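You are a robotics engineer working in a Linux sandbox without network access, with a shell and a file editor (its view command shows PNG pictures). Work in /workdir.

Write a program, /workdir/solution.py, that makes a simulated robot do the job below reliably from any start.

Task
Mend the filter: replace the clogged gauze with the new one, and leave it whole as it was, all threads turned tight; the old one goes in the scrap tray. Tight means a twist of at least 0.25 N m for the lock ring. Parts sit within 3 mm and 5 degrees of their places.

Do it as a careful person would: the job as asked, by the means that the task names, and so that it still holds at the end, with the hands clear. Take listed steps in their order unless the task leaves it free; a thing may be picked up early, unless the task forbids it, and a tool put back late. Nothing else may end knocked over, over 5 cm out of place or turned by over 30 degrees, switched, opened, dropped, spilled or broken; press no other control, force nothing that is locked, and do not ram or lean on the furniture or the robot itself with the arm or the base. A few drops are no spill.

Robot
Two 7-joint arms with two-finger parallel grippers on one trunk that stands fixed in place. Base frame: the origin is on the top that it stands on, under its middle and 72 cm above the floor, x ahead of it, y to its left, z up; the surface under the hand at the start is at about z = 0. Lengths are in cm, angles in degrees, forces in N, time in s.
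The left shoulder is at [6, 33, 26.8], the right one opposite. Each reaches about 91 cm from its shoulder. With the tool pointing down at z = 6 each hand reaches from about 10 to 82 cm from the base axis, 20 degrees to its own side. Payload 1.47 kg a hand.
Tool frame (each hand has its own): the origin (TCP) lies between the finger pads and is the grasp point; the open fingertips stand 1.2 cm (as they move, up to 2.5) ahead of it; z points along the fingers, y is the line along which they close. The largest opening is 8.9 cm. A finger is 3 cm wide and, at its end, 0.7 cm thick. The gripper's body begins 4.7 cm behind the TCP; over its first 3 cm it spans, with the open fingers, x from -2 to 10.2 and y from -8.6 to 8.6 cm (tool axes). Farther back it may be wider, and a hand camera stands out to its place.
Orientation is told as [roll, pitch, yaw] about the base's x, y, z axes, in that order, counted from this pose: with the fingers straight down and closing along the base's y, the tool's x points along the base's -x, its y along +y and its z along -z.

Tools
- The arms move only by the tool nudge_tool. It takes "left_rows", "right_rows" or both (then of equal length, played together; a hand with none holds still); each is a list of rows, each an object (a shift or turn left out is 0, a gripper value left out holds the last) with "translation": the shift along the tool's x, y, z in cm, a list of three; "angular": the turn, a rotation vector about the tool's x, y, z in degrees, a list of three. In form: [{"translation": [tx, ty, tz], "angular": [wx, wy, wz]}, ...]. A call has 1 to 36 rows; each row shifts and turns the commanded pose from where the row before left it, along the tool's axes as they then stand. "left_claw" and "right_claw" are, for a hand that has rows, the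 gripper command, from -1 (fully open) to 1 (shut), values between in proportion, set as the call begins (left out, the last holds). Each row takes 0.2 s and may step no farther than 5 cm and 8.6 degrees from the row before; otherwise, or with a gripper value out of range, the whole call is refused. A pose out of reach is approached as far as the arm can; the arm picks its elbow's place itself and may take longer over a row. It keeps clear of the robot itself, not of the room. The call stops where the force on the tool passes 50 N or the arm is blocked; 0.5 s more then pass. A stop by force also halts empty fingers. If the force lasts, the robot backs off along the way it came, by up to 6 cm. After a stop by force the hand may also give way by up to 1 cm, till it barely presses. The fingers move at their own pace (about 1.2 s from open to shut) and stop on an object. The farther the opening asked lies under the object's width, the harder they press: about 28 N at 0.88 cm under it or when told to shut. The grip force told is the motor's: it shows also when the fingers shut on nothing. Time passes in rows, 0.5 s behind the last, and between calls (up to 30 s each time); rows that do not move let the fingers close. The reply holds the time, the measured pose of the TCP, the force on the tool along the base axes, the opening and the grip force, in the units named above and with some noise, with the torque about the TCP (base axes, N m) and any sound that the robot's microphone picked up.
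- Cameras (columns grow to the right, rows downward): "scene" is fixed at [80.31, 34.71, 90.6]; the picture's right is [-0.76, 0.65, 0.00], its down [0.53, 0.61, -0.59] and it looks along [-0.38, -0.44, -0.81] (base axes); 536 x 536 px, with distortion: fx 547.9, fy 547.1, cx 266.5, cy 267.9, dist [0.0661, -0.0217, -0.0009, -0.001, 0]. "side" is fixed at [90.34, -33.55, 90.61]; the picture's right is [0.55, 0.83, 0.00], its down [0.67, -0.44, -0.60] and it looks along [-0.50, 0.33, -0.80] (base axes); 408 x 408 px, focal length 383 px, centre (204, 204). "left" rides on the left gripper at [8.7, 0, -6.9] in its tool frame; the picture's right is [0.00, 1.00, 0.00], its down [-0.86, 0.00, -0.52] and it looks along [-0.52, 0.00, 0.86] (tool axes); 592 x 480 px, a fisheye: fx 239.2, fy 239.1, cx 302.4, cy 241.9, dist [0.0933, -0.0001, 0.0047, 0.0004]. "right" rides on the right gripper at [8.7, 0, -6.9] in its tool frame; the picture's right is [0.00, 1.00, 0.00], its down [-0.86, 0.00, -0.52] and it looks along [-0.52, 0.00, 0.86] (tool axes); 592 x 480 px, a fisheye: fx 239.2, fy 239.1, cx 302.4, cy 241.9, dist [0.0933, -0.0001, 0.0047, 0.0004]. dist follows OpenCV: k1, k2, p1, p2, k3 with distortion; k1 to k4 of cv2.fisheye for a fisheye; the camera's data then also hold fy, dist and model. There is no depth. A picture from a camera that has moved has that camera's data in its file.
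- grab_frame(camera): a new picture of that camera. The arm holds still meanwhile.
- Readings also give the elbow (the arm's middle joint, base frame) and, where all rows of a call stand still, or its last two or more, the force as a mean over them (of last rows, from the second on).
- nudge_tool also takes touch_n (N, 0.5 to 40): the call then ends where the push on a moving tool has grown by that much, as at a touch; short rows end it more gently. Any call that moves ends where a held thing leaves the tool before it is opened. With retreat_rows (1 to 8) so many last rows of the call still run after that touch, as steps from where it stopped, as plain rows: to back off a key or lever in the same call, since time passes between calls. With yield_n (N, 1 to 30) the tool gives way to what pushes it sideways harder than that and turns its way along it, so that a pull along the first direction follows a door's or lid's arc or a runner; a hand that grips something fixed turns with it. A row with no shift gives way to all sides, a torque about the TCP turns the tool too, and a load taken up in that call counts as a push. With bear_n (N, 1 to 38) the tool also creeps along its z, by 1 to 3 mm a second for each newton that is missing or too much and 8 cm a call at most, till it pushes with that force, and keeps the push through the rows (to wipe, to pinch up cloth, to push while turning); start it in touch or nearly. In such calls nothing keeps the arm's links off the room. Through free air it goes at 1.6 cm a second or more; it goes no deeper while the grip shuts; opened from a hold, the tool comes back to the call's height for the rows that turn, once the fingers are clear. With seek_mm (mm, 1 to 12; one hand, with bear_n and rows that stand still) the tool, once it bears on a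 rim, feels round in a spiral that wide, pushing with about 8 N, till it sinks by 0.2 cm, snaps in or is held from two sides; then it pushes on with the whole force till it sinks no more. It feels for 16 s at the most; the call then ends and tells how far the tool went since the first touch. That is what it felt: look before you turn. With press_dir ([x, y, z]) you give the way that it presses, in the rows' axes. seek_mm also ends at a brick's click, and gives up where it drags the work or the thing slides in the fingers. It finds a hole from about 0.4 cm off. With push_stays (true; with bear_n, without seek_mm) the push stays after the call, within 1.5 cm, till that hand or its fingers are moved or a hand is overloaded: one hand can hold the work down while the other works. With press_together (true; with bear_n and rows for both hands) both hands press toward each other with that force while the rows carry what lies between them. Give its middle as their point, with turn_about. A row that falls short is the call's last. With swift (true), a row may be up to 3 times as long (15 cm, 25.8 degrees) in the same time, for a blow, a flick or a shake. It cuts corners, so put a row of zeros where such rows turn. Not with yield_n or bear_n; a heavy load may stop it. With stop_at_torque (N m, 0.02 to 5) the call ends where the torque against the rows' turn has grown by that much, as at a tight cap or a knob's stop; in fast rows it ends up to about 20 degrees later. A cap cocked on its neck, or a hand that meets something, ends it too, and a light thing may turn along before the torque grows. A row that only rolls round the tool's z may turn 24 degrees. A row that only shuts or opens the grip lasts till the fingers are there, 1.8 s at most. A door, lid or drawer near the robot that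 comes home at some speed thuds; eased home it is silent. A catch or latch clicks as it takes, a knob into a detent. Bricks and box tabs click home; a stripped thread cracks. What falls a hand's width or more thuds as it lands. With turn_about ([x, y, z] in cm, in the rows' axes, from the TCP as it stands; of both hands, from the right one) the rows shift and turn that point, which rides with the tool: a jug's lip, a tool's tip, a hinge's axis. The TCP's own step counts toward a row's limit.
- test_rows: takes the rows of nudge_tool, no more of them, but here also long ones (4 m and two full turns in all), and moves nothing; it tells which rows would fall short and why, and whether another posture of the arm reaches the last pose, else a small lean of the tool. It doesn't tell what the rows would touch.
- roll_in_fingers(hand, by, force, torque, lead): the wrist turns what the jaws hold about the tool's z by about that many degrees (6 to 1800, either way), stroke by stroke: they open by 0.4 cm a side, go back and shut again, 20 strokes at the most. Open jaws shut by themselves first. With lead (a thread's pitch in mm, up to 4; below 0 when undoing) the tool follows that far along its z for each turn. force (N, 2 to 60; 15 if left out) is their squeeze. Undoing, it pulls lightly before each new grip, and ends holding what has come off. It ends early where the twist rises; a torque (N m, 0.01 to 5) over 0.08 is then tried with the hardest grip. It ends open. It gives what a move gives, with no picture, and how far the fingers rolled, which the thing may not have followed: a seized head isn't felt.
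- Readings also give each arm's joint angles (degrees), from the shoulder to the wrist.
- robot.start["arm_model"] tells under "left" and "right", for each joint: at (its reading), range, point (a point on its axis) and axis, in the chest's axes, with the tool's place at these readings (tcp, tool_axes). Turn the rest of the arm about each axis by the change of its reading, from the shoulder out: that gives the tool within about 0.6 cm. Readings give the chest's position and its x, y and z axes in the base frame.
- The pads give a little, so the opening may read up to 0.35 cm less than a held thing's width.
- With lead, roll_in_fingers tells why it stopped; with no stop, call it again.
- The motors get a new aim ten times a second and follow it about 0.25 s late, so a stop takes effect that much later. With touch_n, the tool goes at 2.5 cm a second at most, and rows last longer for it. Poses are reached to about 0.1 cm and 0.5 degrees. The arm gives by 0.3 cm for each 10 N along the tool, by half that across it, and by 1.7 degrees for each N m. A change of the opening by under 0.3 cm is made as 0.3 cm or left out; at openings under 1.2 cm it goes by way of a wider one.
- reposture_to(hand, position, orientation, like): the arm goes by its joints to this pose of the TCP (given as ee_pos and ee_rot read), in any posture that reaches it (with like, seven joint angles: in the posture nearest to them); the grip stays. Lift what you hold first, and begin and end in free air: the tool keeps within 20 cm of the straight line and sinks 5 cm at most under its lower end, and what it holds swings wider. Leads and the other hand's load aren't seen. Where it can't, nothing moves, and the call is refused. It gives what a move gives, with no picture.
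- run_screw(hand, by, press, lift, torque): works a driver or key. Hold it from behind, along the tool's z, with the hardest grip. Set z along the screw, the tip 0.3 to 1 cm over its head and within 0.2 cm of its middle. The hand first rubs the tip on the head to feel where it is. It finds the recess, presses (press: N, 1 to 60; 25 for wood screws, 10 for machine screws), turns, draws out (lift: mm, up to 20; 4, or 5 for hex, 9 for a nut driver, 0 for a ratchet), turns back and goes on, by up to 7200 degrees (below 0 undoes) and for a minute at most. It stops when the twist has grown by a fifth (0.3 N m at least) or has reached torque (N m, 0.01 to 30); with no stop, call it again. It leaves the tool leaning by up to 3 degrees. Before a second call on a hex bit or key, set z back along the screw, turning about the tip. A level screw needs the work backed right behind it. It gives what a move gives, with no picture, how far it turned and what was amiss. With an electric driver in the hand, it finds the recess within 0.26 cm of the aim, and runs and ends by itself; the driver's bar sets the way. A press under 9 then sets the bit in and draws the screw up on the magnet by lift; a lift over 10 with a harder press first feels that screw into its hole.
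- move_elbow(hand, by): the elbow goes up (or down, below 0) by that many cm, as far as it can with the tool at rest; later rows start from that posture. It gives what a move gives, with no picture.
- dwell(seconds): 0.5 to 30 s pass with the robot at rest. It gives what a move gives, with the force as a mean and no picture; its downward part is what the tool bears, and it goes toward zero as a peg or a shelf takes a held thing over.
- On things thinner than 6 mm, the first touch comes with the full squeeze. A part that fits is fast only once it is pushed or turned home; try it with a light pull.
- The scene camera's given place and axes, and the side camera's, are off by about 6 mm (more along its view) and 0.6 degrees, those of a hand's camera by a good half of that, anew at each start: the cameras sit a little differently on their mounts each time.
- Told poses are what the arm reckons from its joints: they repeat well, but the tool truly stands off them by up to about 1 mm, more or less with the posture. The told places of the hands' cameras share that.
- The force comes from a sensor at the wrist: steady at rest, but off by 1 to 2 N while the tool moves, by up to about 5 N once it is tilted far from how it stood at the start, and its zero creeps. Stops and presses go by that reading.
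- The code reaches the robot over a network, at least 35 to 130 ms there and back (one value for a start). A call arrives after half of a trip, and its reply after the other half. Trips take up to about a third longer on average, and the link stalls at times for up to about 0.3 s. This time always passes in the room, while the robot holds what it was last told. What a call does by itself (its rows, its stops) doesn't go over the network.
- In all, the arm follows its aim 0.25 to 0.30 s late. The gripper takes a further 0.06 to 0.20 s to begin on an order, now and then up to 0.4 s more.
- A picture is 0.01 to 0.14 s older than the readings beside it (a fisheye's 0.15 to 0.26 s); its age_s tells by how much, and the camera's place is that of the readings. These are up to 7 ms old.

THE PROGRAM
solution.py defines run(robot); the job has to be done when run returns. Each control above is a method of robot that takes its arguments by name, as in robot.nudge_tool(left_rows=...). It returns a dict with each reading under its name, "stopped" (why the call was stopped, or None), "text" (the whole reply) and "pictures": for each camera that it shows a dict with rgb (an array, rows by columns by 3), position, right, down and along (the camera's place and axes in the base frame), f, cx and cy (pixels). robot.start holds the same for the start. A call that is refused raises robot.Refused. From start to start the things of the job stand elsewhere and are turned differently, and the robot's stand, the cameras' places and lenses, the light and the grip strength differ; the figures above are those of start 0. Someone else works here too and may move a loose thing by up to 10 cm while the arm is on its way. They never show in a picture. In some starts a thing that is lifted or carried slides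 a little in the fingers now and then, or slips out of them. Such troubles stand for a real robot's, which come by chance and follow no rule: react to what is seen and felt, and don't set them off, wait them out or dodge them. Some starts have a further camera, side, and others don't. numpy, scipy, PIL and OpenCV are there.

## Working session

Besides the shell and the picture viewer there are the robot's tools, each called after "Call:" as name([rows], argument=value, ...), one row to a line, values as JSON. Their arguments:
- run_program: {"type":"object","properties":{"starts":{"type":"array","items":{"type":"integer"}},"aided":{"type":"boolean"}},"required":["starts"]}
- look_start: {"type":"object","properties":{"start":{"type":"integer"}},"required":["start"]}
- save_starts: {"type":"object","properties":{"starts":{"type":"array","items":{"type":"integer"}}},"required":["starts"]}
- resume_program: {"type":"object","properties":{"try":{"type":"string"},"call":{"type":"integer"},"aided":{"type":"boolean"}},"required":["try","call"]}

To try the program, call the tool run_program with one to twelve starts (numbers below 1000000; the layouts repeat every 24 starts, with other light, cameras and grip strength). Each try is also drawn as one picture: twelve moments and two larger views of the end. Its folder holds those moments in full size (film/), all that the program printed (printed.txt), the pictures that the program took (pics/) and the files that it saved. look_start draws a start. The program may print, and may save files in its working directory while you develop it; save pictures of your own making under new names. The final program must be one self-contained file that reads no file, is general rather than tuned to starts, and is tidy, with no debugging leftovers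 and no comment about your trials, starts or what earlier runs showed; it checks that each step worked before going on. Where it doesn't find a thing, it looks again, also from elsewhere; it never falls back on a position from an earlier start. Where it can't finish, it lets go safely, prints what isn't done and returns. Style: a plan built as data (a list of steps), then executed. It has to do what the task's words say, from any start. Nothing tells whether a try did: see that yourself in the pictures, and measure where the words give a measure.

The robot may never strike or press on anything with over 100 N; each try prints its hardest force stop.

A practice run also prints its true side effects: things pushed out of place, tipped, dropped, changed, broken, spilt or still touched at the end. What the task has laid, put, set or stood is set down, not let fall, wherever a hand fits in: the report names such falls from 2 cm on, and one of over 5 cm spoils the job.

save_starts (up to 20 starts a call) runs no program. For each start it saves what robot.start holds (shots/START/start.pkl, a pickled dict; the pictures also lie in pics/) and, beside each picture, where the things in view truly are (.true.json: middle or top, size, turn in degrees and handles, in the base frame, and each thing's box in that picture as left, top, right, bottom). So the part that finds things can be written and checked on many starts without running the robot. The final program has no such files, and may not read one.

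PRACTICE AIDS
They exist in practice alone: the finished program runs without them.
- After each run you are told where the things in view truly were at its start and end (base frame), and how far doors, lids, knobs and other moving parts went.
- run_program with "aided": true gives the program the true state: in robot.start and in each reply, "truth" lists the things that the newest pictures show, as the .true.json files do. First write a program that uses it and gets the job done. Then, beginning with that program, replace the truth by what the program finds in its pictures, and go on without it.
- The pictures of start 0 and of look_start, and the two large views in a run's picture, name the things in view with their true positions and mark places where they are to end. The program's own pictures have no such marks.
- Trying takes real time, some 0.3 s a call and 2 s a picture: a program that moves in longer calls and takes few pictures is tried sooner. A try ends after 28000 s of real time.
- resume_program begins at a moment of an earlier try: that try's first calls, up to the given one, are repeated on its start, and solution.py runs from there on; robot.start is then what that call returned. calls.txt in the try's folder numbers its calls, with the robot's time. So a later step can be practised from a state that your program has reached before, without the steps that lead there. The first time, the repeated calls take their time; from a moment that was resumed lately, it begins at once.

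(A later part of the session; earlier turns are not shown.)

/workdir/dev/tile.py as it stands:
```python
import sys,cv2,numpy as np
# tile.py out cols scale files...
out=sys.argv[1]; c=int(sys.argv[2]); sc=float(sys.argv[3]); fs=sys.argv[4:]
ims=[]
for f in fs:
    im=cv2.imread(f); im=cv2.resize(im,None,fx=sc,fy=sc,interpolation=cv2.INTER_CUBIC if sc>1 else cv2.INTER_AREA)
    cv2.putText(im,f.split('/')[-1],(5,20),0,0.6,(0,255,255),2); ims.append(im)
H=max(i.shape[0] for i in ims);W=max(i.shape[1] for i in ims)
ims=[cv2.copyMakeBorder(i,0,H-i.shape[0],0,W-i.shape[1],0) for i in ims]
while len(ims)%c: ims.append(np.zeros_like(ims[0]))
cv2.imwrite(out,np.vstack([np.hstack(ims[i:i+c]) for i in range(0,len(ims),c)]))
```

```bash
cd /workdir; cut -c1-200 runs/018_start0/printed.txt | sed 's/\[5.9, 5.9, 2.3\]//' | awk '/lock ring/{printf " RING %s\n",$6;next}{printf "\n%s",$0}' | grep -v '^$' | cut -c1-190;P=runs/018_start0/pics; python3 dev/tile.py view/a.png 3 1.1 $(ls $P/*.png | head -6)
```

```text
go t 590.0 r [40.96, -14.97, 18.98] [-0.1, 0.1, 120.2] F [0.0, 0.9, 0.3] T [-0.14, -0.01, 0.03] w 7.44 g 0.0 q [16, -12, 11, 136, 3, 56, 85] 
go t 593.8 r [41.03, -14.97, 18.94] [0.0, 0.1, -119.8] F [0.0, 0.7, 0.6] T [-0.12, -0.01, 0.01] w 7.44 g 0.1 q [27, -12, 0, 136, 0, 56, -33] 
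go t 596.5 r [41.01, -14.96, 18.99] [0.0, 0.2, -39.7] F [-0.7, 0.6, 0.5] T [-0.1, -0.11, 0.01] w 7.44 g 0.2 q [34, -12, -6, 136, -1, 56, -112] 
go t 597.9 r [41.0, -14.93, 18.98] [0.0, 0.2, -69.8] F [-0.2, 0.7, 0.5] T [-0.12, -0.06, 0.0] w 7.44 g 0.1 q [31, -12, -3, 136, -1, 56, -82] 
go t 600.5 r [42.27, -18.53, 16.95] [0.0, 45.0, -69.7] F [0.1, 0.6, 0.3] T [-0.11, -0.02, 0.03] w 7.44 g 0.1 q [25, 1, -26, 132, 44, 73, -135] 
go t 605.2 r [42.28, -18.54, 7.98] [0.0, 45.0, -69.7] F [-0.1, 0.3, 0.5] T [-0.09, -0.04, 0.02] w 7.44 g 0.0 q [27, 14, -27, 134, 54, 67, -148] 
exact2 t 610.8 r [41.55, -16.59, 8.09] [0.0, 45.0, -69.7] F [0.0, 0.4, 0.0] T [-0.05, -0.02, 0.02] w 7.44 g 0.0 q [29, 13, -25, 135, 55, 65, -146] 
go t 612.4 r [41.28, -15.93, 8.14] [0.0, 45.0, -69.7] F [-0.3, 0.2, 0.3] T [-0.05, -0.05, -0.01] w 7.44 g 0.1 q [29, 12, -25, 136, 56, 64, -146] 
claw t 614.6 r [41.29, -15.95, 8.13] [0.0, 45.0, -69.8] F [0.1, 1.1, 0.4] T [-0.01, -0.22, 0.08] w 5.92 g 16.3 q [29, 12, -25, 136, 56, 64, -146] 
claw t 615.9 r [41.28, -15.95, 8.13] [0.0, 45.0, -69.9] F [0.2, 1.2, 0.4] T [0.06, -0.34, -0.06] w 5.92 g 27.8 q [29, 12, -25, 136, 56, 64, -146]  RING -119.0
go t 616.8 r [41.27, -15.94, 8.13] [0.1, 44.9, -70.1] F [1.2, 0.0, 0.8] T [-0.2, 0.23, 0.58] w 5.92 g 27.4 q [29, 12, -25, 136, 56, 64, -146]  RING -119.0
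go t 617.8 r [41.26, -15.93, 8.13] [0.0, 44.7, -70.4] F [1.8, 0.5, 0.4] T [-0.1, -0.09, 0.77] w 5.92 g 27.2 q [29, 12, -25, 136, 56, 63, -145]  RING -119.0
undo
go t 618.8 r [41.26, -15.93, 8.13] [0.1, 44.7, -70.5] F [1.0, 0.7, 0.6] T [0.07, -0.06, 0.43] w 5.92 g 27.0 q [29, 12, -25, 136, 56, 63, -145]  RING -119.0
go t 619.9 r [41.27, -15.93, 8.13] [-0.1, 45.0, -70.5] F [-0.2, 1.0, 1.3] T [-0.38, 0.19, -0.31] w 5.92 g 27.3 q [29, 12, -25, 136, 56, 64, -146]  RING -119.0
go t 620.9 r [41.27, -15.93, 8.13] [-0.2, 45.1, -70.4] F [-1.5, 1.1, 2.9] T [-0.31, 0.34, -0.62] w 5.92 g 26.9 q [29, 12, -25, 136, 56, 64, -146]  RING -119.0
go t 621.8 r [41.29, -15.92, 8.13] [-0.2, 45.1, -69.3] F [-2.5, 0.6, 0.9] T [0.02, -0.15, -0.71] w 5.92 g 27.3 q [29, 13, -25, 135, 55, 65, -146]  RING -118.0
go t 622.8 r [41.31, -15.92, 8.13] [-0.2, 45.2, -68.1] F [-1.3, 0.7, 0.9] T [-0.12, -0.02, -0.57] w 5.92 g 26.6 q [29, 13, -25, 135, 55, 65, -146]  RING -116.0
go t 623.8 r [41.37, -15.89, 8.11] [-0.2, 45.2, -66.4] F [-1.9, 0.9, 0.8] T [-0.1, -0.09, -0.38] w 5.92 g 28.2 q [29, 14, -24, 134, 54, 66, -147]  RING -115.0
go t 624.7 r [41.39, -15.88, 8.1] [-0.1, 45.2, -65.3] F [-0.3, 0.5, 0.7] T [-0.11, 0.09, -0.25] w 5.92 g 27.3 q [29, 14, -24, 133, 53, 67, -147]  RING -114.0
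go t 625.7 r [41.41, -15.87, 8.11] [-0.1, 45.2, -64.1] F [-0.2, 0.7, 0.7] T [-0.15, -0.06, -0.06] w 5.92 g 27.4 q [29, 15, -24, 132, 52, 68, -148]  RING -112.0
go t 626.6 r [41.42, -15.89, 8.11] [-0.1, 45.2, -63.0] F [-0.3, 0.3, 0.3] T [-0.25, -0.21, -0.03] w 5.92 g 27.6 q [28, 15, -24, 132, 52, 68, -148]  RING -111.0
go t 627.6 r [41.43, -15.88, 8.11] [0.0, 45.2, -62.0] F [0.1, 0.4, 0.4] T [-0.1, -0.07, -0.05] w 5.92 g 27.0 q [28, 16, -24, 131, 51, 69, -148]  RING -111.0
go t 628.5 r [41.45, -15.87, 8.11] [-0.1, 45.2, -61.1] F [0.0, 0.7, 0.6] T [-0.06, -0.03, -0.03] w 5.92 g 27.7 q [28, 16, -24, 130, 51, 69, -149]  RING -110.0
go t 629.5 r [41.47, -15.87, 8.11] [-0.1, 45.2, -60.1] F [-0.3, 0.4, 0.4] T [-0.02, -0.05, -0.01] w 5.92 g 27.5 q [28, 16, -24, 130, 50, 70, -149]  RING -109.0
go t 630.4 r [41.46, -15.86, 8.1] [-0.1, 45.2, -59.2] F [0.2, 0.1, 0.0] T [-0.03, -0.04, -0.02] w 5.92 g 26.9 q [28, 17, -24, 129, 50, 70, -149]  RING -108.0
go t 631.4 r [41.48, -15.84, 8.1] [-0.1, 45.2, -58.0] F [0.0, 0.7, 0.6] T [-0.08, -0.03, 0.01] w 5.92 g 27.2 q [28, 17, -24, 128, 49, 71, -150]  RING -106.0
go t 632.4 r [41.5, -15.84, 8.1] [-0.1, 45.2, -57.0] F [-0.3, 0.5, 0.8] T [-0.04, -0.09, -0.01] w 5.92 g 27.1 q [28, 18, -23, 128, 48, 72, -150]  RING -105.0
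```

View /workdir/view/a.png

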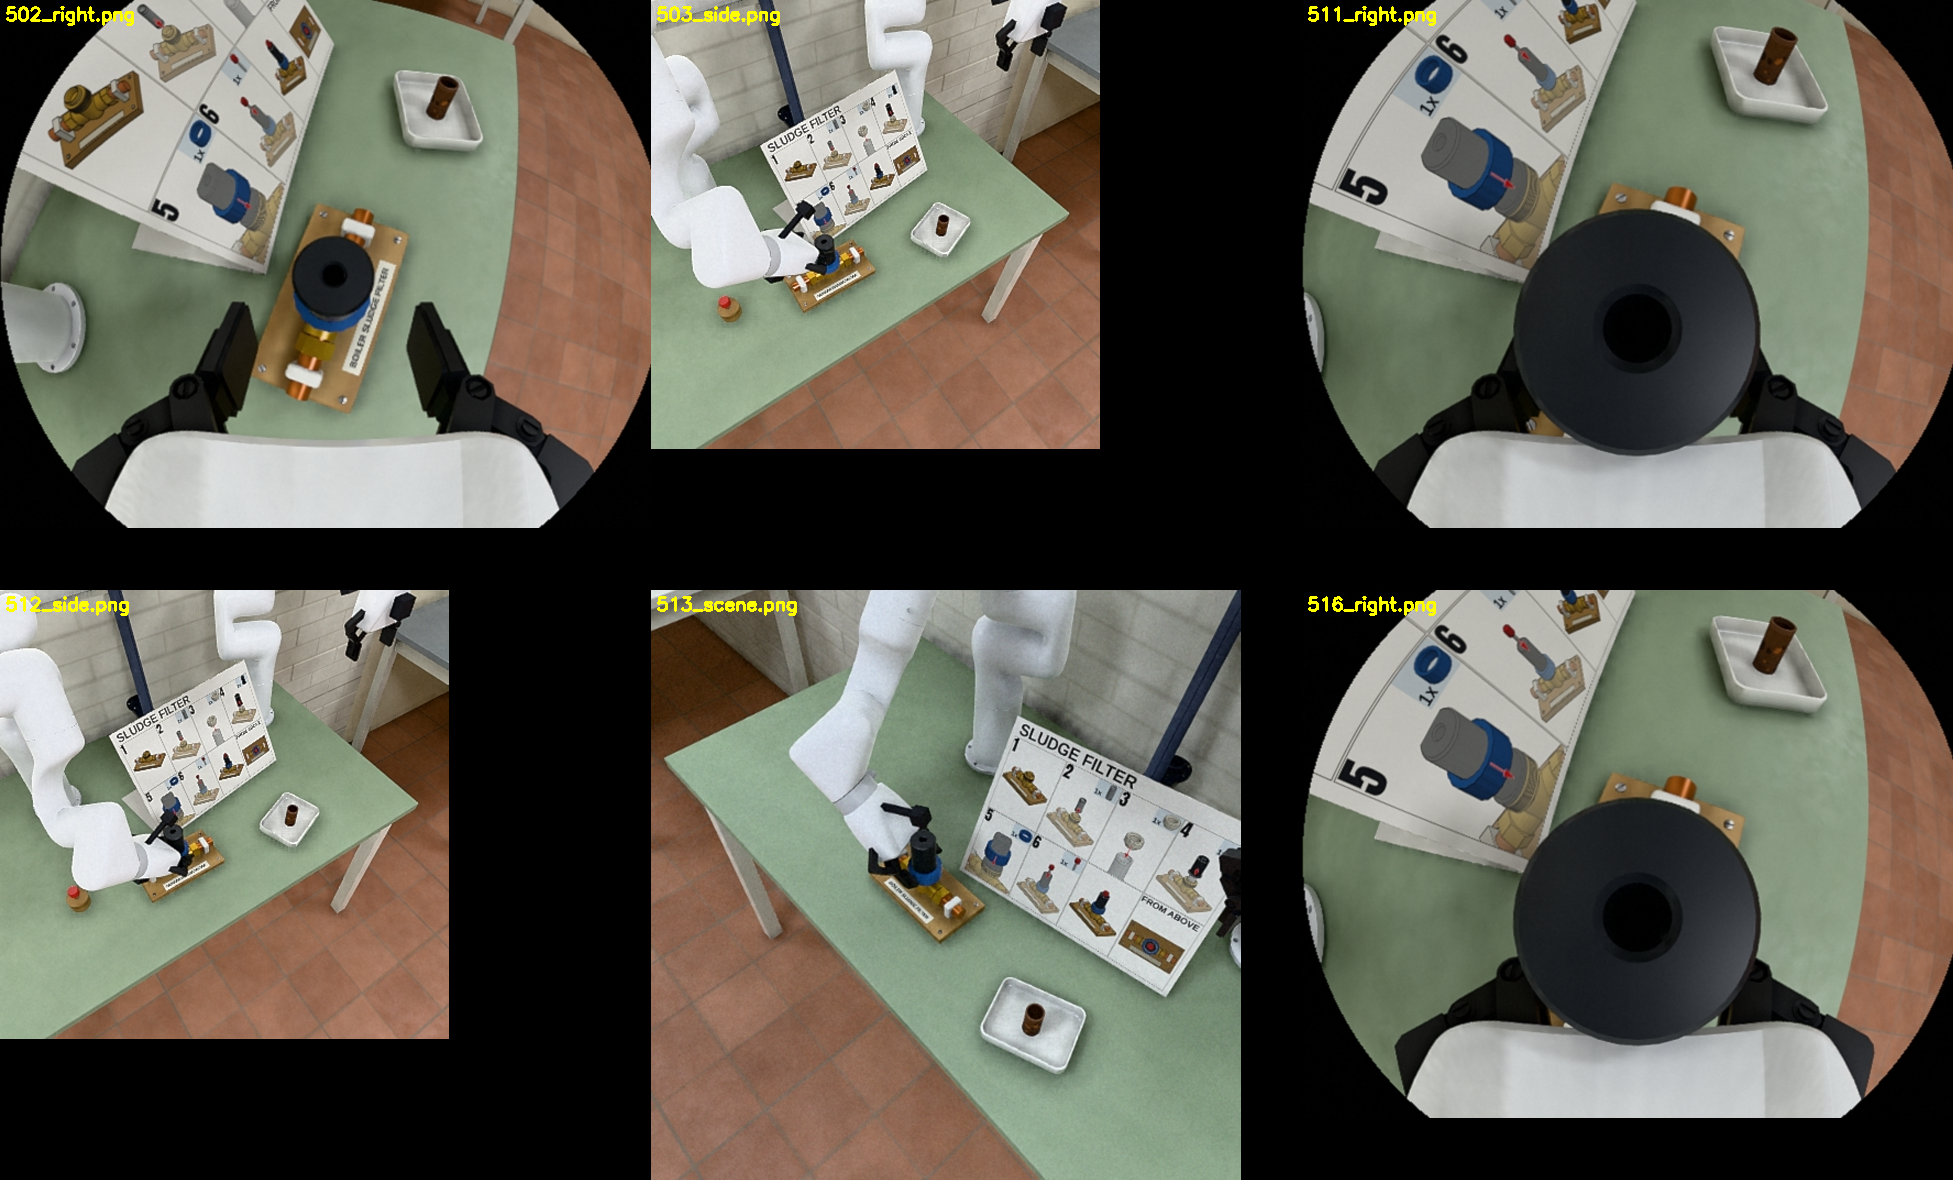

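```bash
cd /workdir; ls; ls dev runs; cat dev/lib.py; cat dev/e15.py; cat dev/list.py
```

```text
dev
pics
runs
shots
solution.py
start0
view
dev:
e1.py
e10.py
e11.py
e12.py
e13.py
e14.py
e15.py
e2.py
e3.py
e4.py
e5.py
e6.py
e7.py
e8.py
e9.py
lib.py
list.py
mk.sh
mont.py
tile.py

runs:
003_start0
004_start0
005_start0
006_start0
007_start0
008_start0
009_start0
010_start0
011_start0
012_start0
013_start0
014_start0
015_start0
016_start0
017_start0
018_start0
import numpy as np, cv2, pickle
from scipy.spatial.transform import Rotation as Rot
R0=np.diag([-1.,1.,-1.])
def rpy2R(rpy): return Rot.from_euler('xyz',rpy,degrees=True).as_matrix()@R0
def R2rpy(R): return Rot.from_matrix(R@R0.T).as_euler('xyz',degrees=True)
def show(r,h,tag=''):
    print(tag,'t',r['t'],h[0],r[h+'_ee_pos'],r[h+'_ee_rot'],'F',r[h+'_contact_force'],'T',r[h+'_torque'],'w',r[h+'_width'],'g',r[h+'_finger_force'],'q',[round(a) for a in r[h+'_joint angles']],(r['stopped'] or '')[:110])
def cw(w): return float(np.clip(1-2*w/8.9,-1,1))
class Bot:
    def __init__(s,robot):
        s.r=robot; s.last=robot.start; s.n=0
        s.cmd={h:s.pose(h) for h in ('left','right')}
    def pose(s,h): return np.array(s.last[h+'_ee_pos'],float),rpy2R(s.last[h+'_ee_rot'])
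    def sync(s,h): s.cmd[h]=s.pose(h)
    def rows(s,h,p1,R1,step=4.5,ang=8.0):
        p0,Ra=s.cmd[h]
        rv=Rot.from_matrix(Ra.T@R1).as_rotvec()
        n=int(max(1,np.ceil(np.linalg.norm(p1-p0)/step),np.ceil(np.degrees(np.linalg.norm(rv))/ang)))
        out=[];R=Ra
        for i in range(n):
            out.append({'translation':(R.T@((p1-p0)/n)).tolist(),'angular':np.degrees(rv/n).tolist()})
            R=R@Rot.from_rotvec(rv/n).as_matrix()
        return out
    def go(s,h,p,rpy=None,step=4.5,ang=8.0,claw=None,verbose=True,**kw):
        p=np.array(p,float)
        R=s.cmd[h][1] if rpy is None else rpy2R(rpy)
        rows=s.rows(h,p,R,step,ang)
        while rows:
            a={h+'_rows':rows[:36]}; rows=rows[36:]
            if claw is not None: a[h+'_claw']=claw
            s.last=s.r.nudge_tool(**a,**kw)
            if s.last['stopped']: break
        s.cmd[h]=(p,R)
        if s.last['stopped'] or (np.linalg.norm(s.last[h+'_contact_force'])<2 and np.linalg.norm(s.pose(h)[0]-p)>0.4): s.sync(h)
        if verbose: show(s.last,h,'go')
        return s.last
    def nudge(s,h,rows,tag='nudge',claw=None,**kw):
        if claw is not None: kw[h+'_claw']=claw
        s.last=s.r.nudge_tool(**{h+'_rows':rows},**kw); show(s.last,h,tag); return s.last
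    def claw(s,h,c,n=1):
        s.last=s.r.nudge_tool(**{h+'_rows':[{}]*n,h+'_claw':c}); show(s.last,h,'claw'); return s.last
    def call(s,name,**kw):
        r=getattr(s.r,name)(**kw)
        if 't' in r and 'left_ee_pos' in r:
            s.last=r
            if 'hand' in kw: s.sync(kw['hand']); show(r,kw['hand'],name)
        print('   ',[l for l in r['text'].split('\n') if not l.startswith(('t:','left_','right_','chest'))]); return r
    def pic(s,cam,name=None):
        r=s.r.grab_frame(camera=cam); p=r['pictures'][cam]
        if name:
            pickle.dump({'pic':p,'read':{k:v for k,v in s.last.items() if k!='pictures'}},open(name+'.pkl','wb'))
        return p
def truth(b,cam='scene',only=None):
    r=b.r.grab_frame(camera=cam)
    T=r['truth']
    if isinstance(T,dict): T=T.get('things',T)
    for t in T:
        if only is None or any(o in t['name'] for o in only): print('   ',*[v for k,v in t.items() if k!='box'])
def where(b,name,cams=('side','scene','right')):
    for c in cams:
        T=b.r.grab_frame(camera=c)['truth']
        if isinstance(T,dict): T=T.get('things',T)
        for t in T:
            if t['name']==name:
                print('   ',name,t['centre'],t['yaw'],t['tilt'],t['foot_top_z']); return np.array(t['centre'])
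def exact(b,h,p,rpy=None):
    b.go(h,p,rpy,verbose=False); b.last=b.r.dwell(seconds=0.5)
    for i in range(3):
        e=np.array(p)-b.pose(h)[0]
        if np.abs(e).max()<0.04: break
        R=b.cmd[h][1]
        b.last=b.r.nudge_tool(**{h+'_rows':[{'translation':(R.T@e).tolist()},{},{}]})
    show(b.last,h,'exact%d'%i)
def side(az,th=45,xc=0.3,zc=1.0,h=7.6,back=0,F=(41,-15)):
    u=np.array([np.cos(np.radians(az)),np.sin(np.radians(az)),0]); up=np.array([0,0,1.]); t=np.radians(th)
    z=-u*np.sin(t)-up*np.cos(t); x=-u*np.cos(t)+up*np.sin(t); R=np.column_stack([x,np.cross(z,x),z])
    return np.array([F[0],F[1],h])-x*xc-z*zc+u*back,R
def run(robot):
    b=Bot(robot); h='right'
    T=lambda: truth(b,h,['lock'])
    b.go(h,[41,-15,19],[0,0,120],claw=cw(7.5)); b.go(h,[41,-15,19],[0,0,-120]); b.go(h,[41,-15,19],[0,0,-40]); b.go(h,[41,-15,19],[0,0,-70])
    az=-70
    p,R=side(az,back=3); b.go(h,p+[0,0,9],R2rpy(R)); b.pic(h); b.pic('side')
    b.go(h,p,R2rpy(R),touch_n=4); p,R=side(az,back=0.8); exact(b,h,p,R2rpy(R))
    p,R=side(az); b.go(h,p,R2rpy(R),touch_n=4,step=0.2); b.pic(h); b.pic('side'); b.pic('scene')
    b.claw(h,cw(5.5)); b.claw(h,cw(4.9),3); T()
    for j in range(1,16):
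        p,R=side(az-j); b.go(h,p,R2rpy(R)); T()
        if b.last[h+'_torque'][2]>0.7: break
    print('undo')
    for k in range(1,16):
        p,R=side(az-j+k); b.go(h,p,R2rpy(R)); T()
import pickle,json,glob
for s in range(24):
    d=pickle.load(open(f'shots/{s}/start.pkl','rb'))
    T={}
    for f in glob.glob(f'shots/{s}/pics/*.true.json'):
        for t in json.load(open(f))['things']: T[t['name']]=t
    print(s,list(d['pictures']),d['left_ee_pos'],d['left_ee_rot'],d['right_ee_pos'],d['right_ee_rot'],d['chest position'], d['pictures']['scene']['position'], d['pictures']['scene']['rgb'].shape, d['pictures']['left']['rgb'].shape, d['pictures']['left'].get('model'),d['pictures']['right'].get('model'))
    for n in sorted(T):
        t=T[n]
        if n=='scrap':continue
        print('    ',n,t.get('centre'),t['size'],t['yaw'],t.get('tilt'),t.get('foot_top_z'))
```

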